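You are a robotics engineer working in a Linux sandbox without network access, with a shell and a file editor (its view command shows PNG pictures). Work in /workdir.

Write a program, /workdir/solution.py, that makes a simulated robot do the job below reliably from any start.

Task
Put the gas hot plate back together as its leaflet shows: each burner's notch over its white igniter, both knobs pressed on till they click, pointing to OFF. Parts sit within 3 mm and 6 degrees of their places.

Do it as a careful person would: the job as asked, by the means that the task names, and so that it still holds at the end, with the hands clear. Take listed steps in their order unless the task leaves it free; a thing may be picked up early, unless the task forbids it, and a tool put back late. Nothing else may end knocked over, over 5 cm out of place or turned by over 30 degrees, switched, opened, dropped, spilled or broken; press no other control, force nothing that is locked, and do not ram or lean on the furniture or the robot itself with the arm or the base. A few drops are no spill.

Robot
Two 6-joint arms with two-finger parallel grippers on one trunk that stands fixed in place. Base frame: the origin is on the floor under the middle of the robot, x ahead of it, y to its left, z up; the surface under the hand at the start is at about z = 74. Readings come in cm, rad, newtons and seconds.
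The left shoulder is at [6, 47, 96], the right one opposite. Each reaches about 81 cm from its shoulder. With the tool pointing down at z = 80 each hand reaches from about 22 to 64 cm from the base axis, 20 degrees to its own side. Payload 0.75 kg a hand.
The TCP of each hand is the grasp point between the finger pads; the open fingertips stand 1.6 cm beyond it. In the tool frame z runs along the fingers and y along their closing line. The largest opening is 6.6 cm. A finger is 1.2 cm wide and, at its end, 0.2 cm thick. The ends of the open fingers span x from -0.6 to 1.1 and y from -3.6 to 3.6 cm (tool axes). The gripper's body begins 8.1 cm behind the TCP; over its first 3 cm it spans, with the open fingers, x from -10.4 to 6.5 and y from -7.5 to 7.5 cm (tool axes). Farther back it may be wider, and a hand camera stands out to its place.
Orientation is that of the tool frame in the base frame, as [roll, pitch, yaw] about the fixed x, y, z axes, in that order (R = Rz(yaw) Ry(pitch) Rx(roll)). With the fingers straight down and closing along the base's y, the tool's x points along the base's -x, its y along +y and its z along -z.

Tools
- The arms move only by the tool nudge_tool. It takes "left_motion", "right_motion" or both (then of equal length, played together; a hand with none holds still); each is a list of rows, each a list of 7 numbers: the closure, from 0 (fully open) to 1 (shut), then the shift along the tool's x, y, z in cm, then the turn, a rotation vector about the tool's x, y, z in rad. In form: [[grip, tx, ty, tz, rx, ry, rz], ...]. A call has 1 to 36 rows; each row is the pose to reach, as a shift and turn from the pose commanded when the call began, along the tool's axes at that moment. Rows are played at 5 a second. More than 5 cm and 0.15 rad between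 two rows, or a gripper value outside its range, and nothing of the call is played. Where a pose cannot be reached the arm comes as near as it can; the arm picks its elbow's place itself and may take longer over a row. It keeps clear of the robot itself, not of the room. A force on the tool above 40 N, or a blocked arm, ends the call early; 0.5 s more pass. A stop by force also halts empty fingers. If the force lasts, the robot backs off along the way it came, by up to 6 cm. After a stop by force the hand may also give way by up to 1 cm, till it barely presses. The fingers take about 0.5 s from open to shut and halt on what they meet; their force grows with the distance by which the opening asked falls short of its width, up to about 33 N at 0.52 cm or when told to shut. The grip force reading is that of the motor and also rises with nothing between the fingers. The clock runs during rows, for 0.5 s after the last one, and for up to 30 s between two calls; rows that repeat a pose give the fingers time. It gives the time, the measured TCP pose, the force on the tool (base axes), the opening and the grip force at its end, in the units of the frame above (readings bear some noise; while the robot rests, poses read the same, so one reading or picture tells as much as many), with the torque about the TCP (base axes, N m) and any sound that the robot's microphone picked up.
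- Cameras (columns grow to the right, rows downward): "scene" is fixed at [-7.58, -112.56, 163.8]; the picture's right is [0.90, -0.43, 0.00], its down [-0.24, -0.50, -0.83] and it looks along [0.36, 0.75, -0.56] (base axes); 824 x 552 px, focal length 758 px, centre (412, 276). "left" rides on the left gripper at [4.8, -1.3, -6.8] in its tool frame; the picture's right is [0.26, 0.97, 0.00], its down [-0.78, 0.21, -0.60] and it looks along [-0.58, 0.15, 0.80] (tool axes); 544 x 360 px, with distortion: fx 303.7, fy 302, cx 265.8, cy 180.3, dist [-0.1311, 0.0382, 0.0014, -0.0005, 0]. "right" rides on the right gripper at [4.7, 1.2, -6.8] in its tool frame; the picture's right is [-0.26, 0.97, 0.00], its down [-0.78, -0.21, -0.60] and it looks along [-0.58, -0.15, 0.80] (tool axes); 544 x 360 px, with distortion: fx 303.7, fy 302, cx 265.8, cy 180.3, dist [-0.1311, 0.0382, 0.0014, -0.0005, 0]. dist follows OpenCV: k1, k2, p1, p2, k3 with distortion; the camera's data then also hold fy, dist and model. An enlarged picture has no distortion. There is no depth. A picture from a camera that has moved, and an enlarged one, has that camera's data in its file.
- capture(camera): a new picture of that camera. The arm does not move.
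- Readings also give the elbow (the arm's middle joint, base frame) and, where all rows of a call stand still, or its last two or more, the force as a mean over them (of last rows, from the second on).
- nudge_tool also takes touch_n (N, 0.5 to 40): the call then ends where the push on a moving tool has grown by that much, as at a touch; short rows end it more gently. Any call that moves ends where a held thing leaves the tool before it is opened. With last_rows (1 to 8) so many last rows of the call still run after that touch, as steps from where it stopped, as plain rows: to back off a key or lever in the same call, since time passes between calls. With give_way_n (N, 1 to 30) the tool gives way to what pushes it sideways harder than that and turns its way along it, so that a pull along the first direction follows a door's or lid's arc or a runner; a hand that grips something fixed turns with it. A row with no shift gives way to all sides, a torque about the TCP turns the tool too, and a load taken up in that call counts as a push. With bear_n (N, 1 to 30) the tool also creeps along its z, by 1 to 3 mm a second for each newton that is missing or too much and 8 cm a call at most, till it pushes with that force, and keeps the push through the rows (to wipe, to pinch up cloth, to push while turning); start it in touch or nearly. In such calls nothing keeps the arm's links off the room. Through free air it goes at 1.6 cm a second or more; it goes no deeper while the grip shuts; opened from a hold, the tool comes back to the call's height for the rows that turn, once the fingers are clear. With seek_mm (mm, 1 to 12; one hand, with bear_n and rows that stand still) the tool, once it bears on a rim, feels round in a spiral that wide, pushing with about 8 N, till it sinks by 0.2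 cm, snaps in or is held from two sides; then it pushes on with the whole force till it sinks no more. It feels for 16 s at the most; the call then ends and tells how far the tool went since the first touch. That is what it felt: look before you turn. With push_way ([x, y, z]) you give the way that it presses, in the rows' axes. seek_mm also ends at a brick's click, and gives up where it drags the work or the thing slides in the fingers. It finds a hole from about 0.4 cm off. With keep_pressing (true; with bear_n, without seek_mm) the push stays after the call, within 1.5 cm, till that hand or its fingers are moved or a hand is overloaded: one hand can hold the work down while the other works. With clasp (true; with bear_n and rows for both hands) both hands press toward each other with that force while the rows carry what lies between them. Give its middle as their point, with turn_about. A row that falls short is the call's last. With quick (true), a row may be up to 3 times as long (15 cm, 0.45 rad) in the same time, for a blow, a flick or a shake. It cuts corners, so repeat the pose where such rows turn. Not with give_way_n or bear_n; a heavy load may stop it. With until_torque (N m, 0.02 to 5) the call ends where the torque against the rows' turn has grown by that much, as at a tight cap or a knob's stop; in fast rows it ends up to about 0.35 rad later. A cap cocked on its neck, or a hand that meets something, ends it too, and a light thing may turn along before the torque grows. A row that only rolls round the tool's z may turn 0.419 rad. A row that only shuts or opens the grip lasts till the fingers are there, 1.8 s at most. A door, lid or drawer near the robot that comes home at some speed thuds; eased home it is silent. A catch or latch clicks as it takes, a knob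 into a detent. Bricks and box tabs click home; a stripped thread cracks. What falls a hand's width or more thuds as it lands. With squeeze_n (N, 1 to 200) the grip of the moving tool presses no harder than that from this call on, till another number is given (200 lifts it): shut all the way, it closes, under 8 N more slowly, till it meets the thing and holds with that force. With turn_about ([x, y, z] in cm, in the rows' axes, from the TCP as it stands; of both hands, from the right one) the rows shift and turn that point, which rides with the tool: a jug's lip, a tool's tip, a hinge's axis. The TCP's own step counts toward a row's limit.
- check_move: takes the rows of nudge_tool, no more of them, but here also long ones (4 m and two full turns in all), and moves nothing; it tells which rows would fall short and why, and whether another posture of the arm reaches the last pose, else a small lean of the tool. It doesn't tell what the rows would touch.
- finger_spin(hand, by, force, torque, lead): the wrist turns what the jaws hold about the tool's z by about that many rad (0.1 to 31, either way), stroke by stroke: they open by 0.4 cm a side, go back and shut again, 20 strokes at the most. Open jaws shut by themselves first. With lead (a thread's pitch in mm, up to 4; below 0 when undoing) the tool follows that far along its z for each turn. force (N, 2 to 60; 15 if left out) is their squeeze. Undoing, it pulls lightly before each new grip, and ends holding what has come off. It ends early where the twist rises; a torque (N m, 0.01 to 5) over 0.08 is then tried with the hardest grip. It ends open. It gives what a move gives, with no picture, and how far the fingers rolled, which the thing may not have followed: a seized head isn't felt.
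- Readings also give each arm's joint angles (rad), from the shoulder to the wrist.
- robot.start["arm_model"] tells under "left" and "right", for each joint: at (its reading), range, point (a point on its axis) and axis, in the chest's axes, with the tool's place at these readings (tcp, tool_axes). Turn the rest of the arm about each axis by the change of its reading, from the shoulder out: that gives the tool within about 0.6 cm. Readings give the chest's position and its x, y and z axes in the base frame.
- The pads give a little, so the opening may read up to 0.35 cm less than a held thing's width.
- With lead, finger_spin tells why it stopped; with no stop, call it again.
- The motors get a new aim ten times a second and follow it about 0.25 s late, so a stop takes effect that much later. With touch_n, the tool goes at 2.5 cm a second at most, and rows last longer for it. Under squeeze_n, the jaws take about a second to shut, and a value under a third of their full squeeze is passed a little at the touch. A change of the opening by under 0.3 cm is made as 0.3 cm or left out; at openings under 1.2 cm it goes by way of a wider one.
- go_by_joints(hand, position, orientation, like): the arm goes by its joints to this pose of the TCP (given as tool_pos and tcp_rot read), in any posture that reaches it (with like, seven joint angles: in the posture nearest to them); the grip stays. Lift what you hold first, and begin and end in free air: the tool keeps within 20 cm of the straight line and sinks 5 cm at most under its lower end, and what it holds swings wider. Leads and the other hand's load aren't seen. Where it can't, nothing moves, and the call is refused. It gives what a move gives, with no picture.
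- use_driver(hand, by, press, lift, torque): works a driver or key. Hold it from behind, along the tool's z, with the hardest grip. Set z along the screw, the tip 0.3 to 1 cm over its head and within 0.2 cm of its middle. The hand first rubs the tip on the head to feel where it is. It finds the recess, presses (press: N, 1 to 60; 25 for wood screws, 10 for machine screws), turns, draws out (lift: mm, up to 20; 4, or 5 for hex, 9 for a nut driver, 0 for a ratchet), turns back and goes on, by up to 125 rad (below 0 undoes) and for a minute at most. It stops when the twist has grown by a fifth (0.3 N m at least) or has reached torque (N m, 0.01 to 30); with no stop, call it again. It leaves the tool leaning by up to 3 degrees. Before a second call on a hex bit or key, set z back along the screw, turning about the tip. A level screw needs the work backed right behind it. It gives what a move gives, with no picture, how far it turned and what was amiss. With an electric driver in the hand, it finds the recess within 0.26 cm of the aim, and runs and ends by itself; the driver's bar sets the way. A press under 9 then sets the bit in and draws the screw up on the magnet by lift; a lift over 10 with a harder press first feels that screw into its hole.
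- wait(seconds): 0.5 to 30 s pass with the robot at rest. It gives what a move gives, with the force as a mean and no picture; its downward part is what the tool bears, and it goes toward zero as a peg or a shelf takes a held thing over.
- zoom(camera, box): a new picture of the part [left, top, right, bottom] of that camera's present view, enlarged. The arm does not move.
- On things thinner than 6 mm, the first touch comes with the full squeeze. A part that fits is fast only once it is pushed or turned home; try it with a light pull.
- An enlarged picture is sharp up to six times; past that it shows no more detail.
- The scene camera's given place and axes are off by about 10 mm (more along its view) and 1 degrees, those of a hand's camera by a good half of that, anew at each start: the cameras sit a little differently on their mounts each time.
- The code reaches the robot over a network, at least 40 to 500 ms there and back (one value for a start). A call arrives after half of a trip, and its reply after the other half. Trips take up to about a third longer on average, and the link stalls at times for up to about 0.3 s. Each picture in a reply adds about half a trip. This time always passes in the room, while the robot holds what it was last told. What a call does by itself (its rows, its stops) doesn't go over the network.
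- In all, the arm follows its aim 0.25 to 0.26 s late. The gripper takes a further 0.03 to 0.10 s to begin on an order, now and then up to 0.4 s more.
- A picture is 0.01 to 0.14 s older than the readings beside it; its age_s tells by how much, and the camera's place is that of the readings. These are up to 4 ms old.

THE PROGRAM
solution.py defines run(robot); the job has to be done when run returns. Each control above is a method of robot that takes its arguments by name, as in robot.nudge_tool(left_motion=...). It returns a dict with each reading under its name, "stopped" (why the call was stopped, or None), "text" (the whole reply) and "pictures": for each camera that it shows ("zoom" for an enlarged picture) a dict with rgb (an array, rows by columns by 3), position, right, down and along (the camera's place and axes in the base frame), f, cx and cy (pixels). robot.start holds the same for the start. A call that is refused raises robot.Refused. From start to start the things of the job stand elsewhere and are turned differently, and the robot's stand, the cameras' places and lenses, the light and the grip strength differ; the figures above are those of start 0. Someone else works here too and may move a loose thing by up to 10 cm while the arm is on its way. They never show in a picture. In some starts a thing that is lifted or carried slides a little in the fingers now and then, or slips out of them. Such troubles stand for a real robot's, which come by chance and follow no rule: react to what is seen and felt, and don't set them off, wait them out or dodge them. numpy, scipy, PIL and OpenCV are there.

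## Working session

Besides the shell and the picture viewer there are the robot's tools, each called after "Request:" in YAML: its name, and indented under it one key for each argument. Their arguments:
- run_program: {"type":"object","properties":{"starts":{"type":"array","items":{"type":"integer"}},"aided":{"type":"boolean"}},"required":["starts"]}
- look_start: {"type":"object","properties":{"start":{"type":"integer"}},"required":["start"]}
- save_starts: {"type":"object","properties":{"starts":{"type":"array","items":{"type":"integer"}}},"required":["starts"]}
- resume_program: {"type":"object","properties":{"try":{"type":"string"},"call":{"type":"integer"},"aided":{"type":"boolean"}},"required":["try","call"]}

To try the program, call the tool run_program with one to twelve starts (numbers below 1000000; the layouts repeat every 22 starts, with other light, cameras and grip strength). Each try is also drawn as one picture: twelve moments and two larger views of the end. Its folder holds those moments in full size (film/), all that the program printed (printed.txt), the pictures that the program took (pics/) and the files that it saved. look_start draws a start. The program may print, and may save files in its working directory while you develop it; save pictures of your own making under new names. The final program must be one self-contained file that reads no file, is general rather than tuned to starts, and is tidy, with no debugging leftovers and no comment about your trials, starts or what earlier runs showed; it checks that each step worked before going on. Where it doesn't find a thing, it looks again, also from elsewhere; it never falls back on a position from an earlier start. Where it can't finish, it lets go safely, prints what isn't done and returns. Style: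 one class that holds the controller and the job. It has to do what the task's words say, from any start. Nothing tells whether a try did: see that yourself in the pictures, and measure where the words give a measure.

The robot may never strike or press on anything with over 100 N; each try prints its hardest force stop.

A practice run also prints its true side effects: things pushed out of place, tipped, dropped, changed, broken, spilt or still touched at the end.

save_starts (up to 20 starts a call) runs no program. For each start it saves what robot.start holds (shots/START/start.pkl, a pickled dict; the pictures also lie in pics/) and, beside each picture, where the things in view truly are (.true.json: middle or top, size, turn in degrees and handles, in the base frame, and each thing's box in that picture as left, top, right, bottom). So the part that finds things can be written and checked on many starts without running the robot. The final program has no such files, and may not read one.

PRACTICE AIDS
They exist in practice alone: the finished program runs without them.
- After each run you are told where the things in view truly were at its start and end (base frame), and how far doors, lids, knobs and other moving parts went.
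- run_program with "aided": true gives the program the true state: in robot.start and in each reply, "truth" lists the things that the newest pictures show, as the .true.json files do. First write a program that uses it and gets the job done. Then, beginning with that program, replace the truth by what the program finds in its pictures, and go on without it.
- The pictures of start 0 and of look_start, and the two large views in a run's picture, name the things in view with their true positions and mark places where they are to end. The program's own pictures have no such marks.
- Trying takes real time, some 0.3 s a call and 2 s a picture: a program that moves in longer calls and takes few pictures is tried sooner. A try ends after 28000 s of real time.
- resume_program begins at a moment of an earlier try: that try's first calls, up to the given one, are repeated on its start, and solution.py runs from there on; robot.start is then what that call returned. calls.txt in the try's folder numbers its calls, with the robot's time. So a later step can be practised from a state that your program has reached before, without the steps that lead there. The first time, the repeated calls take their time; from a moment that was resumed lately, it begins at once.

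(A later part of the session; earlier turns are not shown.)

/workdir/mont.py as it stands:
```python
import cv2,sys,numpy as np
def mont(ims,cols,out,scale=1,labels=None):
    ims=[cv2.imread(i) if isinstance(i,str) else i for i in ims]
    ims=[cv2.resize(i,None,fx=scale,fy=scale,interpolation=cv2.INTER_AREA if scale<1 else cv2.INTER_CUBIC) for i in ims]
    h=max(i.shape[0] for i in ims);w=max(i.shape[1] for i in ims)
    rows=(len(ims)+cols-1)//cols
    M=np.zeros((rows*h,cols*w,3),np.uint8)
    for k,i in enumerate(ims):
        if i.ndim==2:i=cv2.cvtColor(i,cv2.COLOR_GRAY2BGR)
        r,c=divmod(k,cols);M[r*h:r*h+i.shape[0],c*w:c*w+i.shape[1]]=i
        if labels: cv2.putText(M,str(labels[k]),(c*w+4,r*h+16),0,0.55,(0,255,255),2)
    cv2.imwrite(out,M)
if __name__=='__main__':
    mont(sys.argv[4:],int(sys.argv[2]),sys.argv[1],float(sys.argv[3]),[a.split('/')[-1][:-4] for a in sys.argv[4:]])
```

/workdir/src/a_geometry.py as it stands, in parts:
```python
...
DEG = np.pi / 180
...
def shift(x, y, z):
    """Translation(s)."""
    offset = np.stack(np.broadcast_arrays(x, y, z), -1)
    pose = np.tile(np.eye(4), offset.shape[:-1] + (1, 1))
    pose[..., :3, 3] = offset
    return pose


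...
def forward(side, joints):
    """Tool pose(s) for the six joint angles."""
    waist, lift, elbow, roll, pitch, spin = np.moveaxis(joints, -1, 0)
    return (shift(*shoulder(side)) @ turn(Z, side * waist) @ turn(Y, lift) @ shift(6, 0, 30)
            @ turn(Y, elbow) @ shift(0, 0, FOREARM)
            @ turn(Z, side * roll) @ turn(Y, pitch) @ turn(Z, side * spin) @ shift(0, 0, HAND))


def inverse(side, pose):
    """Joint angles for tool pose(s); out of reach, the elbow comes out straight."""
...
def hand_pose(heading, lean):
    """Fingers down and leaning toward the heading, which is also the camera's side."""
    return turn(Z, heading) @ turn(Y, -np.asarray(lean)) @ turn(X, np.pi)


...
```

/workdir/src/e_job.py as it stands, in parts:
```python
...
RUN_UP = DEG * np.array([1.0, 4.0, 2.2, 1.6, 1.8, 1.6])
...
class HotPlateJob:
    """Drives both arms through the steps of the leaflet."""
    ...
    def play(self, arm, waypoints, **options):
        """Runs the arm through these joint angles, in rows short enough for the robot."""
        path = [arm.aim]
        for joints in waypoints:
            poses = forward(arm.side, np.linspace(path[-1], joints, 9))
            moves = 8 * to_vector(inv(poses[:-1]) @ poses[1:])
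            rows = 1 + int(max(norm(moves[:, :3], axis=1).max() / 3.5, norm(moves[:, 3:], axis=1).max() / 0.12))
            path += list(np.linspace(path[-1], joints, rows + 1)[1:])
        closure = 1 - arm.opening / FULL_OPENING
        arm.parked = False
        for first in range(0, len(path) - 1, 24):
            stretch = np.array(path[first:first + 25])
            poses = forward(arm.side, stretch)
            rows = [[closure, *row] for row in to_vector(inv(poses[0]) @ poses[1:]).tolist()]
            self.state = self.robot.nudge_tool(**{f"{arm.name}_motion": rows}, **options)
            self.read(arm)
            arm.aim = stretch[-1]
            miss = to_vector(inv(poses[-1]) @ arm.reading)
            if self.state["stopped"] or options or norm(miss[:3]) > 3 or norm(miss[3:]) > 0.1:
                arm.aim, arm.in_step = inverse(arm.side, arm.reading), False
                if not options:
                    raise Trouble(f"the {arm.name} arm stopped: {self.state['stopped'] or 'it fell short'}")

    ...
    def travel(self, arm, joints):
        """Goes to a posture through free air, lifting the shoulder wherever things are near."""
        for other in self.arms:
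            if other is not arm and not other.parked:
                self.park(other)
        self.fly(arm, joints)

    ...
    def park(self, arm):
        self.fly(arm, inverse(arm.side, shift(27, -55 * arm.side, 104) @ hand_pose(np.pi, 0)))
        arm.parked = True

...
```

```bash
cd /workdir; head -120 runs/012_start5/printed.txt | cut -c1-170; head -12 runs/012_start5/calls.txt | cut -c1-200
```

```text
mount left [-0.102 -0.135  0.243  0.001 -0.    -0.01 ] 1.0
   plate view 0.94 525 [-0.39 -0.41 -0.11  0.04 -0.04 -0.01]
   plate view 0.85 264 [ 0.61 -0.26  1.21  0.06 -0.08  0.  ]
   plate view 0.86 578 [-0.51  0.37 -0.91  0.04 -0.03  0.  ]
   plate view 0.91 651 [-0.29 -0.16 -0.12  0.04 -0.03 -0.01]
   plate view 0.91 370 [-0.75  0.03 -0.98  0.03 -0.03  0.  ]
   plate view 0.87 466 [ 0.05 -0.55  0.44  0.03 -0.03  0.  ]
   plate view 0.93 349 [-1.2  -0.22 -0.86  0.04 -0.03 -0.02]
   plate view 0.94 443 [ 0.35 -0.39  0.36  0.04 -0.05 -0.  ]
   plate view 0.94 514 [-0.55 -0.24 -0.41  0.04 -0.04 -0.01]
mount right [-0.068 -0.124  0.242 -0.003 -0.002  0.002] 1.0
   plate view 0.93 525 [-0.07 -0.1   0.15 -0.01 -0.01  0.05]
   plate view 0.93 371 [ 0.12 -0.04  0.62 -0.01 -0.01  0.04]
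   plate view 0.89 451 [-0.12 -0.06  0.13 -0.01 -0.02  0.05]
   plate view 0.83 614 [-0.32 -0.59 -0.45 -0.02 -0.    0.05]
   plate view 0.91 509 [-0.29 -0.37 -0.09 -0.02 -0.    0.05]
   plate view 0.9 514 [-0.18 -0.22  0.16 -0.01 -0.    0.05]
   plate view 0.9 378 [-0.48 -0.17 -0.3  -0.01 -0.01  0.05]
   plate view 0.96 491 [-0.12 -0.11  0.15 -0.01 -0.01  0.04]
   plate view 0.92 446 [-0.47  0.03 -0.   -0.01 -0.01  0.05]
calibrated [51.91  1.13 80.92] 0.81 rms [0.73 0.43 2.45 1.52 1.25 0.4 ]
   [-0.84 -0.11 -0.02  2.49  0.02  1.62] [0.01 0.18 0.03]
   [-0.26  0.24 -0.39  1.06  0.03 -0.2 ] [-0.01 -0.18 -0.03]
== knob 9.5
      [fit1] knob 0.84 161 [33.41  3.82 75.14] tilt 0.1 yaw 97.1
plan 0.5819756331870093 left lean 4.0
      [fit2] knob 0.93 107 [33.42  3.84 75.21] tilt 0.3 yaw 97.5
      [fit3] knob 0.93 109 [33.45  3.84 75.23] tilt 0.4 yaw 97.5
      settle 0 miss 0.43 err [-0.16 -1.11 -0.38  0.28  0.12 -0.47]
      [fit4] knob 0.92 104 [33.39  3.84 75.15] tilt 0.4 yaw 97.6
      settle 1 miss 0.20 err [ 0.16  0.26 -0.25 -0.35  0.09  0.36]
      [fit5] knob 0.94 106 [33.41  3.83 75.22] tilt 0.4 yaw 97.6
      settle 2 miss 0.21 err [ 0.08 -0.2   0.36 -0.1  -0.19  0.41]
      [fit6] knob 0.92 103 [33.42  3.84 75.21] tilt 0.4 yaw 97.7
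      settle 3 miss 0.27 err [ 0.19  0.09 -0.1  -0.13  0.01  0.01]
      [fit7] knob 0.93 105 [33.39  3.85 75.21] tilt 0.4 yaw 97.7
      settle 4 miss 0.12 err [-0.16  0.07 -0.05  0.18  0.1  -0.34]
   at grasp [ 0.104 -0.093 -0.061 -0.     0.006  0.001] 0.07
   width 1.1
TROUBLE the left arm stopped: it fell short
== knob -9.5
      [fit8] knob 0.89 186 [34.48 -3.56 75.31] tilt 1.4 yaw 68.8
plan 0.8159938746379964 right lean -5.0
      [fit9] knob 0.94 103 [34.46 -3.55 75.32] tilt 0.7 yaw 69.1
      [fit10] knob 0.92 101 [34.45 -3.55 75.32] tilt 0.3 yaw 69.5
      settle 0 miss 0.53 err [ 0.01 -0.95 -0.86  0.03  0.65  0.04]
      [fit11] knob 0.92 101 [34.45 -3.56 75.32] tilt 0.3 yaw 69.9
      settle 1 miss 0.02 err [-0.06 -0.03  0.01 -0.02 -0.02  0.09]
   at grasp [-0.034  0.224  0.108 -0.005  0.001 -0.002] -0.11
   width 1.1
TROUBLE the right arm stopped: it fell short
== drip pan 9.5
      [fit12] drip pan 0.92 467 [32.5  36.84 75.35] tilt 0.2 yaw 120.6
plan 1.3784958943211254 left lean 28.0
      [fit13] drip pan 0.97 151 [32.48 36.82 75.36] tilt 0.3 yaw 120.6
      [fit14] drip pan 1.00 150 [32.5  36.87 75.37] tilt 0.3 yaw 120.6
      settle 0 miss 0.35 err [ 0.09 -0.77 -0.41  0.08  0.42  0.03]
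      [fit15] drip pan 0.96 145 [32.49 36.85 75.37] tilt 0.4 yaw 120.6
      settle 1 miss 0.03 err [-0.18 -0.05  0.06 -0.07 -0.41 -0.06]
   at grasp [ 0.108 -0.163  0.171  0.001  0.008 -0.001] -0.1
   width 0.35
      [fit16] drip pan 0.07 6 [32.49 36.8  77.72] tilt 0.7 yaw 120.5
      held 0.00 width 0.15 [-0.023  0.011 -0.007  0.001  0.     0.   ]
      [fit17] drip pan 0.41 30 [54.33 10.83 84.59] tilt 1.2 yaw -99.1
      held 0.41 width 0.17 [ 0.182 -0.062  0.002 -0.001  0.001 -0.   ]
      plate 0.00 0 [-0.003 -0.     0.002  0.     0.     0.   ]
      [fit18] drip pan 0.25 9 [54.68 10.99 82.71] tilt 0.8 yaw -99.3
      held 0.00 width 0.3 [-0.121  0.147 -0.022 -0.001 -0.002  0.   ]
      plate 0.00 0 [ 0.    -0.003 -0.     0.     0.    -0.   ]
      settle 0 miss 0.34 err [ 0.16 -0.78 -0.36  0.26  0.2   0.29]
      [fit19] drip pan 0.50 28 [54.5  10.35 83.86] tilt 1.0 yaw -99.2
      held 0.50 width 0.23 [ 0.103 -0.049  0.043  0.013 -0.006  0.   ]
      plate 0.00 0 [-0. -0. -0.  0. -0.  0.]
      settle 1 miss 0.33 err [-0.06  0.08 -0.01 -0.19 -0.03  0.07]
      [fit20] drip pan 0.52 29 [54.49 10.37 83.89] tilt 0.8 yaw -99.6
      held 0.52 width 0.23 [-0.013 -0.028  0.052  0.006 -0.006  0.   ]
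      plate 0.00 0 [-0. -0.  0.  0.  0.  0.]
      settle 2 miss 0.31 err [-0.06  0.01  0.06 -0.36 -0.18  0.53]
      [fit21] drip pan 0.54 26 [54.63 10.46 83.85] tilt 1.0 yaw -99.3
      held 0.54 width 0.2 [ 0.066  0.043  0.065  0.01  -0.007  0.   ]
      plate 0.00 0 [ 0. -0.  0.  0.  0.  0.]
      settle 3 miss 0.22 err [ 0.    0.24 -0.46 -0.06  0.5   0.31]
      [fit22] drip pan 0.62 28 [54.64 10.46 83.81] tilt 0.5 yaw -99.1
      held 0.62 width 0.2 [ 0.034  0.042  0.035  0.007 -0.007  0.   ]
      plate 0.00 0 [ 0. -0.  0.  0.  0. -0.]
      settle 4 miss 0.22 err [-0.02 -0.07  0.29  0.15 -0.33 -0.27]
      [fit23] drip pan 0.60 31 [54.49 10.55 83.63] tilt 0.6 yaw -99.0
      held 0.60 width 0.23 [-0.086 -0.053  0.068  0.005 -0.008  0.   ]
      plate 0.00 0 [ 0. -0.  0.  0.  0. -0.]
      settle 5 miss 0.15 err [-0.1  -0.07 -0.21 -0.14  0.28 -0.04]
      [fit24] drip pan 0.64 27 [54.64 10.46 83.88] tilt 0.4 yaw -99.3
      held 0.64 width 0.2 [ 0.07   0.004  0.056 -0.    -0.006 -0.   ]
      plate 0.00 0 [ 0.     0.001 -0.    -0.    -0.    -0.   ]
      settle 6 miss 0.22 err [-0.09  0.24 -0.25  0.28  0.35 -0.09]
      [fit25] drip pan 0.64 23 [54.73 10.56 83.6 ] tilt 0.8 yaw -99.5
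      held 0.64 width 0.23 [-0.024  0.057 -0.004 -0.007 -0.004  0.   ]
      plate 0.00 0 [ 0. -0.  0. -0.  0. -0.]
      settle 7 miss 0.18 err [ 0.19 -0.32  0.37 -0.29 -0.42  0.43]
      [fit26] drip pan 0.63 39 [54.44 10.47 83.78] tilt 0.5 yaw -99.1
      held 0.63 width 0.2 [-0.027 -0.123  0.012  0.002 -0.007  0.   ]
      plate 0.00 0 [ 0.     0.002 -0.    -0.    -0.    -0.   ]
      settle 8 miss 0.24 err [-0.13  0.22 -0.32 -0.08  0.36 -0.12]
      [fit27] drip pan 0.64 23 [54.76 10.49 83.86] tilt 0.5 yaw -99.3
      held 0.64 width 0.2 [ 0.066  0.074  0.059  0.001 -0.008 -0.   ]
      plate 0.00 0 [ 0. -0.  0.  0.  0. -0.]
      settle 9 miss 0.25 err [-0.02  0.05  0.    0.24  0.14 -0.  ]
TROUBLE the left hand could not be lined up
Traceback (most recent call last):
  File "solution.py", line 1084, in run
    goal = job.hold_over(arm, seat)
  File "solution.py", line 1014, in hold_over
    return shift(0, 0, -hover) @ self.settle_over(arm, target, apply(inv(arm.grasp), probes), 0.07)
                                 ~~~~~~~~~~~~~~~~^^^^^^^^^^^^^^^^^^^^^^^^^^^^^^^^^^^^^^^^^^^^^^^^^^
  File "solution.py", line 801, in settle_over
    raise Trouble(f"the {arm.name} hand could not be lined up")
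<run_path>.Trouble: the left hand could not be lined up

During handling of the above exception, another exception occurred:

Traceback (most recent call last):
1 5.4 s nudge_tool
2 10.8 s nudge_tool
3 15.2 s nudge_tool
4 16.0 s go_by_joints
5 21.4 s nudge_tool
6 26.9 s nudge_tool
7 32.5 s nudge_tool
8 34.1 s nudge_tool
9 34.9 s go_by_joints
10 40.3 s nudge_tool
11 45.7 s nudge_tool
12 51.1 s nudge_tool
```

```bash
cd /workdir; awk 'NR>=84 && NR<=112' runs/012_start5/calls.txt | tr '\n' ';'; echo; python mont.py v/a.png 3 0.8 runs/012_start5/fit0{01,07,12,15,16,17}.jpg; ls runs/012_start5 | head -50 | tr '\n' ' '
```

```text
84 295.9 s nudge_tool;85 300.9 s nudge_tool;86 301.0 s zoom;87 306.6 s nudge_tool;88 311.9 s nudge_tool;89 312.9 s nudge_tool;90 313.0 s zoom;91 318.8 s nudge_tool;92 320.8 s nudge_tool;93 320.9 s zoom;94 323.5 s nudge_tool;95 323.6 s zoom;96 326.5 s nudge_tool;97 326.6 s zoom;98 329.4 s nudge_tool;99 329.5 s zoom;100 332.4 s nudge_tool;101 332.5 s zoom;102 335.4 s nudge_tool;103 335.4 s zoom;104 336.9 s nudge_tool;105 340.3 s nudge_tool;106 341.7 s nudge_tool;107 344.1 s nudge_tool;108 345.7 s nudge_tool;109 348.3 s nudge_tool;110 353.9 s nudge_tool;111 359.3 s nudge_tool;112 364.7 s nudge_tool;
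calls.txt film film.png fit001.jpg fit002.jpg fit003.jpg fit004.jpg fit005.jpg fit006.jpg fit007.jpg fit008.jpg fit009.jpg fit010.jpg fit011.jpg fit012.jpg fit013.jpg fit014.jpg fit015.jpg fit016.jpg fit017.jpg fit018.jpg fit019.jpg fit020.jpg fit021.jpg fit022.jpg fit023.jpg fit024.jpg fit025.jpg fit026.jpg fit027.jpg pics printed.txt solution.py 
```

View /workdir/v/a.png

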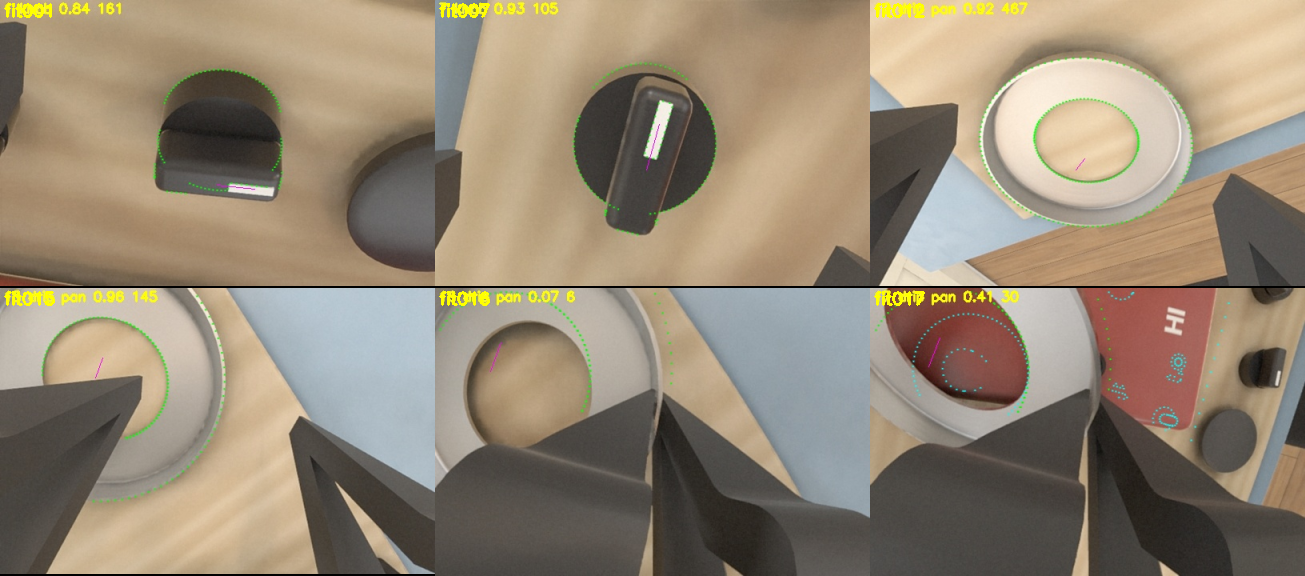

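```bash
cd /workdir; cat > solution.py <<'E'
def run(robot):
    def p(r): print({k:v for k,v in r.items() if k.startswith('left') or k in('stopped','time')}, [l for l in r['text'].split('\n') if not l.startswith(('left_','right_','chest','truth'))])
    p(robot.start)
    p(robot.nudge_tool(left_motion=[[1,0,0,-.5*k,0,0,0] for k in range(9)]))
E
```

```text
(no output)
```

Request:
resume_program:
  try: "012_start5"
  call: 108

```text
start 5: the program ran to its end; ended at 349 s after 1 calls; force stops 0; side effects: none; picture: runs/013_start5/film.png
truly, at the start (base frame, cm): gas hot plate middle [52.6, 1.1, 79.1], turned -89.0 degrees; drip pan middle [32.3, 36.9, 75.9], turned 123.0 degrees; large burner middle [34.5, 18.9, 76.2], turned -14.0 degrees; large burner cap middle [34.2, 10.9, 75.8], turned -89.0 degrees; burner grate middle [55.3, 34.8, 77.3], turned -116.0 degrees; drip pan middle [32.8, -33.9, 75.9], turned -121.0 degrees; small burner middle [31.5, -18.1, 76.2], turned 59.0 degrees; small burner cap middle [31.3, -10.3, 75.8], turned -16.0 degrees; burner grate middle [55.9, -39.2, 76.7], turned 15.0 degrees; burner knob middle [33.2, 3.8, 76.5], turned 7.0 degrees; burner knob middle [34.3, -3.5, 76.5], turned -19.0 degrees; hot plate board middle [46.3, 1.1, 74.6], turned -89.0 degrees
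truly, at the end (base frame, cm): gas hot plate middle [52.6, 1.1, 79.1], turned -89.0 degrees; drip pan middle [32.3, 36.9, 75.9], turned 123.0 degrees; large burner middle [34.5, 18.9, 76.2], turned -14.0 degrees; large burner cap middle [34.2, 10.9, 75.8], turned -89.0 degrees; burner grate middle [55.3, 34.8, 77.3], turned -116.0 degrees; drip pan middle [32.8, -33.9, 75.9], turned -121.0 degrees; small burner middle [31.5, -18.1, 76.2], turned 59.0 degrees; small burner cap middle [31.3, -10.3, 75.8], turned -16.0 degrees; burner grate middle [55.9, -39.2, 76.7], turned 15.0 degrees; burner knob middle [33.1, 4.0, 76.5], turned 7.0 degrees; burner knob middle [34.3, -3.5, 76.5], turned -19.0 degrees; hot plate board middle [46.3, 1.1, 74.6], turned -89.0 degrees; soap dispenser leaflet middle [76.9, -2.0, 87.3], turned -90.0 degrees
{'stopped': None, 'time': 345.7, 'left_tool_pos': [33.31, 3.43, 81.31], 'left_tcp_rot': [3.115, -0.112, 1.645], 'left_ft_force': [3.6, -5.2, -5.8], 'left_mean force': [2.78, -4.45, -6.59], 'left_torque': [-0.03, 0.07, 0.03], 'left_grip_width': 6.6, 'left_grasp_force': 0.1, 'left_joint angles': [1.04, 0.792, 0.0, 1.178, -0.077, 1.262, -0.431], 'left_elbow': [18.9, 25.0, 112.8], "left joints allow a turn about the tool's z of": [2.618, -3.491]} ['time: 345.7', "left joints allow a turn about the tool's z of: [2.618, -3.491]"]
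{'stopped': None, 'time': 348.5, 'left_tool_pos': [33.44, 3.12, 84.99], 'left_tcp_rot': [3.119, -0.122, 1.651], 'left_ft_force': [-1.0, 0.9, -7.5], 'left_torque': [-0.25, -0.25, -0.01], 'left_grip_width': 0.0, 'left_grasp_force': 18.3, 'left_joint angles': [1.04, 0.764, 0.0, 1.101, -0.075, 1.377, -0.435], 'left_elbow': [18.7, 25.4, 113.51], "left joints allow a turn about the tool's z of": [2.618, -3.491]} ['time: 348.5', "left joints allow a turn about the tool's z of: [2.618, -3.491]"]
```

Request:
resume_program:
  try: "012_start5"
  call: 107

```text
start 5: the program ran to its end; ended at 347 s after 1 calls; force stops 0; side effects: hp knob big is still touched; picture: runs/014_start5/film.png
truly, at the start (base frame, cm): gas hot plate middle [52.6, 1.1, 79.1], turned -89.0 degrees; drip pan middle [32.3, 36.9, 75.9], turned 123.0 degrees; large burner middle [34.5, 18.9, 76.2], turned -14.0 degrees; large burner cap middle [34.2, 10.9, 75.8], turned -89.0 degrees; burner grate middle [55.3, 34.8, 77.3], turned -116.0 degrees; drip pan middle [32.8, -33.9, 75.9], turned -121.0 degrees; small burner middle [31.5, -18.1, 76.2], turned 59.0 degrees; small burner cap middle [31.3, -10.3, 75.8], turned -16.0 degrees; burner grate middle [55.9, -39.2, 76.7], turned 15.0 degrees; burner knob middle [33.2, 3.8, 76.5], turned 7.0 degrees; burner knob middle [34.3, -3.5, 76.5], turned -19.0 degrees; hot plate board middle [46.3, 1.1, 74.6], turned -89.0 degrees
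truly, at the end (base frame, cm): gas hot plate middle [52.6, 1.1, 79.1], turned -89.0 degrees; drip pan middle [32.3, 36.9, 75.9], turned 123.0 degrees; large burner middle [34.5, 18.9, 76.2], turned -14.0 degrees; large burner cap middle [34.2, 10.9, 75.8], turned -89.0 degrees; burner grate middle [55.3, 34.8, 77.3], turned -116.0 degrees; drip pan middle [32.8, -33.9, 75.9], turned -121.0 degrees; small burner middle [31.5, -18.1, 76.2], turned 59.0 degrees; small burner cap middle [31.3, -10.3, 75.8], turned -16.0 degrees; burner grate middle [55.9, -39.2, 76.7], turned 15.0 degrees; burner knob middle [33.1, 3.7, 83.4], turned 7.0 degrees; burner knob middle [34.3, -3.5, 76.5], turned -19.0 degrees; hot plate board middle [46.3, 1.1, 74.6], turned -89.0 degrees; soap dispenser leaflet middle [76.9, -2.0, 87.3], turned -90.0 degrees
{'stopped': None, 'time': 344.1, 'left_tool_pos': [33.25, 3.5, 81.04], 'left_tcp_rot': [3.119, -0.117, 1.645], 'left_ft_force': [-1.1, 1.7, -8.2], 'left_torque': [-0.28, -0.24, -0.02], 'left_grip_width': 1.1, 'left_grasp_force': 24.0, 'left_joint angles': [1.04, 0.798, 0.0, 1.178, -0.077, 1.262, -0.431], 'left_elbow': [18.99, 24.91, 112.71], "left joints allow a turn about the tool's z of": [2.618, -3.491]} ['time: 344.1', "left joints allow a turn about the tool's z of: [2.618, -3.491]"]
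{'stopped': None, 'time': 346.5, 'left_tool_pos': [33.34, 3.15, 85.01], 'left_tcp_rot': [3.117, -0.117, 1.649], 'left_ft_force': [-0.8, 2.1, -7.8], 'left_torque': [-0.24, -0.29, -0.05], 'left_grip_width': 1.1, 'left_grasp_force': 23.6, 'left_joint angles': [1.042, 0.756, 0.0, 1.117, -0.073, 1.365, -0.435], 'left_elbow': [18.59, 25.51, 113.8], "left joints allow a turn about the tool's z of": [2.618, -3.491]} ['time: 346.5', "left joints allow a turn about the tool's z of: [2.618, -3.491]"]
```

Request:
resume_program:
  try: "012_start5"
  call: 106

```text
start 5: the program ran to its end; ended at 344 s after 1 calls; force stops 0; side effects: hp knob big is still touched; picture: runs/015_start5/film.png
truly, at the start (base frame, cm): gas hot plate middle [52.6, 1.1, 79.1], turned -89.0 degrees; drip pan middle [32.3, 36.9, 75.9], turned 123.0 degrees; large burner middle [34.5, 18.9, 76.2], turned -14.0 degrees; large burner cap middle [34.2, 10.9, 75.8], turned -89.0 degrees; burner grate middle [55.3, 34.8, 77.3], turned -116.0 degrees; drip pan middle [32.8, -33.9, 75.9], turned -121.0 degrees; small burner middle [31.5, -18.1, 76.2], turned 59.0 degrees; small burner cap middle [31.3, -10.3, 75.8], turned -16.0 degrees; burner grate middle [55.9, -39.2, 76.7], turned 15.0 degrees; burner knob middle [33.2, 3.8, 76.5], turned 7.0 degrees; burner knob middle [34.3, -3.5, 76.5], turned -19.0 degrees; hot plate board middle [46.3, 1.1, 74.6], turned -89.0 degrees
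truly, at the end (base frame, cm): gas hot plate middle [52.6, 1.1, 79.1], turned -89.0 degrees; drip pan middle [32.3, 36.9, 75.9], turned 123.0 degrees; large burner middle [34.5, 18.9, 76.2], turned -14.0 degrees; large burner cap middle [34.2, 10.9, 75.8], turned -89.0 degrees; burner grate middle [55.3, 34.8, 77.3], turned -116.0 degrees; drip pan middle [32.8, -33.9, 75.9], turned -121.0 degrees; small burner middle [31.5, -18.1, 76.2], turned 59.0 degrees; small burner cap middle [31.3, -10.3, 75.8], turned -16.0 degrees; burner grate middle [55.9, -39.2, 76.7], turned 15.0 degrees; burner knob middle [32.7, 4.2, 78.1], turned 7.0 degrees; burner knob middle [34.3, -3.5, 76.5], turned -19.0 degrees; hot plate board middle [46.3, 1.1, 74.6], turned -89.0 degrees; soap dispenser leaflet middle [76.9, -2.0, 87.3], turned -90.0 degrees
{'stopped': None, 'time': 341.7, 'left_tool_pos': [33.38, 3.31, 78.14], 'left_tcp_rot': [3.108, -0.103, 1.647], 'left_ft_force': [-1.2, 3.7, 5.5], 'left_mean force': [-1.23, 3.11, 4.45], 'left_torque': [0.05, 0.17, 0.04], 'left_grip_width': 1.1, 'left_grasp_force': 24.2, 'left_joint angles': [1.04, 0.841, 0.0, 1.199, -0.08, 1.182, -0.422], 'left_elbow': [19.3, 24.3, 111.6], "left joints allow a turn about the tool's z of": [2.618, -3.491]} ['time: 341.7', "left joints allow a turn about the tool's z of: [2.618, -3.491]"]
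{'stopped': None, 'time': 344.1, 'left_tool_pos': [32.86, 3.67, 79.65], 'left_tcp_rot': [3.126, -0.146, 1.646], 'left_ft_force': [-1.1, 1.4, -7.6], 'left_torque': [-0.28, -0.19, -0.05], 'left_grip_width': 1.1, 'left_grasp_force': 23.5, 'left_joint angles': [1.045, 0.831, 0.0, 1.168, -0.082, 1.269, -0.422], 'left_elbow': [19.1, 24.4, 111.81], "left joints allow a turn about the tool's z of": [2.618, -3.491]} ['time: 344.1', "left joints allow a turn about the tool's z of: [2.618, -3.491]"]
```

```bash
cd /workdir; sed -i 's/norm(miss\[:3\]) > 3 or norm(miss\[3:\]) > 0.1/norm(miss[:3]) > 8 or norm(miss[3:]) > 0.2/' src/e_job.py; cat > x2.py <<'E'


def run(robot):
    np.set_printoptions(precision=2, suppress=True, linewidth=170)
    job = HotPlateJob(robot)
    for arm in job.arms: job.park(arm)
    out = []
    for arm, p, hd, lean in ((job.arms[0], (33, 4, 90), 100, 4), (job.arms[0], (58, 4, 90), -60, 33), (job.arms[1], (50, -8, 90), 0, 15)):
        G = shift(*p) @ hand_pose(hd * DEG, lean * DEG); q = inverse(arm.side, G)
        job.travel(arm, q)
        s = np.where(inverse(arm.side, shift(0, 0, -1) @ G) < q - 1e-4, -1, 1); s[[1, 2, 4]] = 1, 1, -1
        print(p, q, s)
        for name, up, hold, prof in (("a8", 1, 1, np.linspace(0, 1, 9)[1:]), ("a8h", 1, 4, np.linspace(0, 1, 9)[1:]), ("a3h", 1, 4, np.linspace(0, 1, 4)[1:]), ("a1h", 1, 4, [.5, 1]),
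                                     ("b8", 2, 3, np.linspace(0, 1, 9)[1:]), ("b16", 2, 3, np.linspace(0, 1, 17)[1:]), ("bease", 2, 3, 1 - np.linspace(1, 0, 11)[1:] ** 2), ("a18", 1, 3, np.linspace(0, 1, 19)[1:])):
            E = []
            for k in range(7):
                aim = q + np.random.normal(size=6) * 0.1 * DEG
                st = aim - s * RUN_UP * (np.array([3, 1.3, 1.6, 2, 2, 2]) if up == 2 else 1)
                job.play(arm, [st] * (hold + 1) + [st + (aim - st) * t for t in prof])
                e = inverse(arm.side, arm.reading) - aim; d = (arm.reading - forward(arm.side, aim))[:3, 3]
                job.play(arm, [aim + (inverse(arm.side, shift(0, 0, -z) @ G) - q) for z in (.25, .5, .75, 1)])
                d2 = (arm.reading - forward(arm.side, arm.aim))[:3, 3]
                E.append(np.r_[e / DEG, 10 * d, 10 * (d2 - d)])
            E = np.array(E); print(f"{name:6s}", E.mean(0)[:6], "sd", E.std(0)[:6], "mm", E.std(0)[6:9], "drift", np.sqrt((E[:, 9:] ** 2).mean(0)))
        job.play(arm, [aim - s * RUN_UP * t for t in np.linspace(0, 1.5, 8)]); print("rising", (inverse(arm.side, arm.reading) - arm.aim) / DEG)
E
cat src/*.py x2.py > solution.py
```

```text
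(no output)
```

Request:
run_program:
  starts: [5,0]

```text
start 5: the program ran to its end; ended at 954 s after 364 calls; force stops 0; side effects: none; picture: runs/016_start5/film.png
truly, at the start (base frame, cm): gas hot plate middle [52.6, 1.1, 79.1], turned -89.0 degrees; drip pan middle [32.3, 36.9, 75.9], turned 123.0 degrees; large burner middle [34.5, 18.9, 76.2], turned -14.0 degrees; large burner cap middle [34.2, 10.9, 75.8], turned -89.0 degrees; burner grate middle [55.3, 34.8, 77.3], turned -116.0 degrees; drip pan middle [32.8, -33.9, 75.9], turned -121.0 degrees; small burner middle [31.5, -18.1, 76.2], turned 59.0 degrees; small burner cap middle [31.3, -10.3, 75.8], turned -16.0 degrees; burner grate middle [55.9, -39.2, 76.7], turned 15.0 degrees; burner knob middle [33.2, 3.8, 76.5], turned 7.0 degrees; burner knob middle [34.3, -3.5, 76.5], turned -19.0 degrees; hot plate board middle [46.3, 1.1, 74.6], turned -89.0 degrees
truly, at the end (base frame, cm): gas hot plate middle [52.6, 1.1, 79.1], turned -89.0 degrees; drip pan middle [32.3, 36.9, 75.9], turned 123.0 degrees; large burner middle [34.5, 18.9, 76.2], turned -14.0 degrees; large burner cap middle [34.2, 10.9, 75.8], turned -89.0 degrees; burner grate middle [55.3, 34.8, 77.3], turned -116.0 degrees; drip pan middle [32.8, -33.9, 75.9], turned -121.0 degrees; small burner middle [31.5, -18.1, 76.2], turned 59.0 degrees; small burner cap middle [31.3, -10.3, 75.8], turned -16.0 degrees; burner grate middle [55.9, -39.2, 76.7], turned 15.0 degrees; burner knob middle [33.2, 3.8, 76.5], turned 7.0 degrees; burner knob middle [34.3, -3.5, 76.5], turned -19.0 degrees; hot plate board middle [46.3, 1.1, 74.6], turned -89.0 degrees; soap dispenser leaflet middle [76.9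, -2.0, 87.3], turned -90.0 degrees
0.69 0.65 1.05]
bease  [-0.14  0.46  0.16  0.11 -0.15 -0.06] sd [0.06 0.14 0.19 0.12 0.14 0.11] mm [0.33 0.37 1.22] drift [0.54 0.68 1.65]
a18    [-0.13  0.4   0.31  0.15 -0.32 -0.29] sd [0.04 0.1  0.13 0.08 0.12 0.19] mm [0.26 0.5  0.98] drift [0.53 0.75 1.56]
rising [ 0.29  2.82  0.75 -0.32 -0.14  0.55]
(58, 4, 90) [0.62 0.92 0.74 0.27 0.97 2.62] [ 1  1  1  1 -1 -1]
a8     [-0.09  0.48  0.5  -0.23 -0.19  0.08] sd [0.05 0.2  0.28 0.15 0.25 0.22] mm [0.5  0.62 1.39] drift [0.39 0.87 1.99]
a8h    [-0.01  0.55  0.48 -0.28 -0.25  0.2 ] sd [0.05 0.21 0.34 0.11 0.27 0.17] mm [0.54 0.43 0.89] drift [0.86 0.83 2.17]
a3h    [-0.03  0.59  0.18 -0.24 -0.1   0.16] sd [0.1  0.29 0.51 0.2  0.28 0.22] mm [0.69 0.89 0.96] drift [0.34 0.54 0.9 ]
a1h    [-0.02  0.65 -0.19 -0.24  0.24  0.15] sd [0.09 0.25 0.49 0.09 0.29 0.08] mm [0.87 0.79 0.99] drift [0.52 0.6  1.2 ]
b8     [-0.05  0.6   0.17 -0.33  0.07  0.2 ] sd [0.09 0.33 0.52 0.13 0.27 0.22] mm [0.94 0.63 0.92] drift [0.51 0.67 1.52]
b16    [-0.07  0.66  0.29 -0.12 -0.18  0.02] sd [0.05 0.18 0.32 0.23 0.23 0.31] mm [0.39 0.54 1.66] drift [0.49 0.76 2.2 ]
bease  [-0.08  0.6   0.34 -0.19 -0.17  0.14] sd [0.05 0.14 0.31 0.15 0.24 0.15] mm [0.38 0.33 0.9 ] drift [0.57 0.63 1.73]
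a18    [-0.1   0.65  0.42 -0.03 -0.32 -0.23] sd [0.04 0.16 0.21 0.09 0.12 0.07] mm [0.29 0.45 1.21] drift [0.59 0.55 2.06]
rising [ 0.08  3.63 -0.11 -0.02  0.54 -0.  ]
(50, -8, 90) [ 0.79  0.78  0.93 -0.19  1.26 -2.31] [ 1  1  1 -1 -1  1]
a8     [-0.17  0.37  0.07  0.1   0.07 -0.02] sd [0.08 0.14 0.26 0.16 0.21 0.15] mm [0.34 0.37 0.49] drift [1.13 0.42 1.05]
a8h    [-0.22  0.39  0.28  0.27 -0.07 -0.15] sd [0.04 0.25 0.45 0.06 0.36 0.13] mm [0.4  0.31 0.9 ] drift [0.6  0.76 1.24]
a3h    [-0.19  0.37  0.15  0.25 -0.04 -0.11] sd [0.08 0.27 0.55 0.1  0.42 0.19] mm [0.79 0.45 0.9 ] drift [0.65 0.35 1.3 ]
a1h    [-0.23  0.25  0.39  0.33 -0.11 -0.22] sd [0.06 0.26 0.53 0.13 0.36 0.16] mm [0.67 0.82 1.24] drift [0.82 0.83 1.28]
b8     [-0.18  0.11  0.69  0.18 -0.4  -0.1 ] sd [0.06 0.16 0.35 0.1  0.29 0.1 ] mm [0.37 0.42 0.45] drift [0.48 0.58 1.26]
b16    [-0.2   0.25  0.56  0.28 -0.38 -0.11] sd [0.03 0.1  0.06 0.06 0.11 0.12] mm [0.18 0.36 0.71] drift [0.47 0.42 0.61]
bease  [-0.17  0.31  0.65  0.23 -0.44  0.03] sd [0.06 0.09 0.25 0.1  0.2  0.08] mm [0.47 0.43 0.79] drift [0.46 0.3  0.87]
a18    [-0.19  0.38  0.72  0.19 -0.53  0.06] sd [0.07 0.19 0.22 0.11 0.14 0.17] mm [0.36 0.58 1.17] drift [0.37 0.95 1.4 ]
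rising [ 0.27  2.6   1.12 -0.07 -0.47  0.49]

start 0: the program ran to its end; ended at 937 s after 364 calls; force stops 0; side effects: none; picture: runs/016_start0/film.png
truly, at the start (base frame, cm): gas hot plate middle [56.4, -4.9, 79.1], turned -89.0 degrees; drip pan middle [45.3, 27.5, 75.9], turned 78.0 degrees; large burner middle [34.0, 13.7, 76.2], turned 78.0 degrees; large burner cap middle [34.8, 4.9, 75.8], turned 161.0 degrees; burner grate middle [62.5, 24.9, 76.7], turned 180.0 degrees; drip pan middle [40.7, -43.3, 75.9], turned 106.0 degrees; small burner middle [36.3, -28.5, 76.2], turned -135.0 degrees; small burner cap middle [34.7, -14.4, 75.8], turned 96.0 degrees; burner grate middle [58.4, -38.5, 77.3], turned 89.0 degrees; burner knob middle [37.1, -7.9, 76.5], turned -175.0 degrees; burner knob middle [31.3, -6.6, 76.0], turned 134.0 degrees; hot plate board middle [50.1, -5.0, 74.6], turned -89.0 degrees
truly, at the end (base frame, cm): gas hot plate middle [56.4, -4.9, 79.1], turned -89.0 degrees; drip pan middle [45.3, 27.5, 75.9], turned 78.0 degrees; large burner middle [34.0, 13.7, 76.2], turned 78.0 degrees; large burner cap middle [34.8, 4.9, 75.8], turned 161.0 degrees; burner grate middle [62.5, 24.9, 76.7], turned 180.0 degrees; drip pan middle [40.7, -43.3, 75.9], turned 106.0 degrees; small burner middle [36.3, -28.5, 76.2], turned -135.0 degrees; small burner cap middle [34.7, -14.4, 75.8], turned 96.0 degrees; burner grate middle [58.4, -38.5, 77.3], turned 89.0 degrees; burner knob middle [37.1, -7.9, 76.5], turned -175.0 degrees; burner knob middle [31.3, -6.6, 76.0], turned 134.0 degrees; hot plate board middle [50.1, -5.0, 74.6], turned -89.0 degrees; soap dispenser leaflet middle [81.9, -7.0, 87.3],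 turned -90.0 degrees
0.28 0.73 1.24]
bease  [-0.14  0.35  0.35  0.14 -0.23 -0.12] sd [0.09 0.08 0.16 0.17 0.09 0.15] mm [0.46 0.59 1.19] drift [0.61 0.53 1.17]
a18    [-0.16  0.34  0.31  0.16 -0.22 -0.2 ] sd [0.06 0.09 0.08 0.09 0.08 0.11] mm [0.43 0.26 0.73] drift [0.48 0.53 1.13]
rising [ 0.1   2.54  1.08 -0.18 -0.47  0.35]
(58, 4, 90) [0.62 0.92 0.74 0.27 0.97 2.62] [ 1  1  1  1 -1 -1]
a8     [-0.01  0.39  0.7  -0.29 -0.31  0.37] sd [0.1  0.19 0.29 0.15 0.23 0.15] mm [0.41 0.74 1.93] drift [0.53 0.94 1.62]
a8h    [-0.08  0.39  0.8  -0.2  -0.39  0.08] sd [0.07 0.07 0.16 0.13 0.12 0.27] mm [0.42 0.6  1.28] drift [0.49 0.6  2.26]
a3h    [-0.14  0.7  -0.11 -0.2   0.16  0.18] sd [0.08 0.16 0.27 0.12 0.21 0.19] mm [0.65 0.35 1.81] drift [1.15 0.47 1.7 ]
a1h    [-0.07  0.56  0.21 -0.34  0.05  0.17] sd [0.09 0.31 0.73 0.14 0.39 0.16] mm [1.29 0.87 1.98] drift [1.12 0.9  2.26]
b8     [-0.13  0.43  0.58 -0.12 -0.24  0.13] sd [0.05 0.33 0.46 0.15 0.28 0.16] mm [0.49 0.29 1.61] drift [0.43 0.65 1.54]
b16    [-0.09  0.52  0.48 -0.13 -0.18  0.14] sd [0.1  0.11 0.26 0.14 0.16 0.14] mm [0.72 0.53 1.3 ] drift [0.53 0.49 2.06]
bease  [-0.1   0.66  0.37 -0.26 -0.13  0.24] sd [0.06 0.18 0.39 0.18 0.32 0.23] mm [0.31 0.53 1.31] drift [0.28 0.71 2.37]
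a18    [-0.12  0.77  0.2  -0.14 -0.02  0.02] sd [0.07 0.22 0.25 0.18 0.22 0.21] mm [0.6  0.45 1.53] drift [0.57 0.78 2.78]
rising [ 0.09  3.29  0.24  0.04  0.15 -0.22]
(50, -8, 90) [ 0.79  0.78  0.93 -0.19  1.26 -2.31] [ 1  1  1 -1 -1  1]
a8     [-0.29  0.4   0.27  0.26 -0.08 -0.11] sd [0.03 0.16 0.31 0.13 0.25 0.12] mm [0.43 0.55 0.86] drift [0.53 0.87 1.78]
a8h    [-0.24  0.37  0.25  0.21 -0.1  -0.08] sd [0.03 0.18 0.28 0.05 0.24 0.14] mm [0.33 0.27 0.55] drift [0.5  0.7  0.85]
a3h    [-0.2   0.33  0.31  0.17 -0.2  -0.04] sd [0.09 0.13 0.24 0.1  0.15 0.18] mm [0.61 0.53 0.62] drift [0.89 0.52 1.17]
a1h    [-0.25  0.5   0.04  0.3  -0.04 -0.3 ] sd [0.07 0.2  0.37 0.15 0.27 0.13] mm [0.32 0.72 0.97] drift [0.63 0.69 1.26]
b8     [-0.22  0.28  0.46  0.2  -0.29 -0.11] sd [0.05 0.14 0.26 0.08 0.21 0.1 ] mm [0.4  0.42 0.68] drift [0.32 0.54 0.62]
b16    [-0.22  0.29  0.69  0.12 -0.49 -0.02] sd [0.03 0.11 0.16 0.11 0.11 0.13] mm [0.45 0.38 1.16] drift [0.64 0.71 1.7 ]
bease  [-0.2   0.34  0.61  0.1  -0.4   0.02] sd [0.03 0.2  0.24 0.08 0.23 0.11] mm [0.47 0.38 1.17] drift [0.72 0.72 1.58]
a18    [-0.2   0.34  0.74  0.07 -0.49  0.09] sd [0.03 0.13 0.17 0.12 0.09 0.11] mm [0.59 0.42 1.22] drift [0.44 0.83 1.86]
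rising [-0.01  2.85  1.25  0.14 -0.72 -0.05]
```

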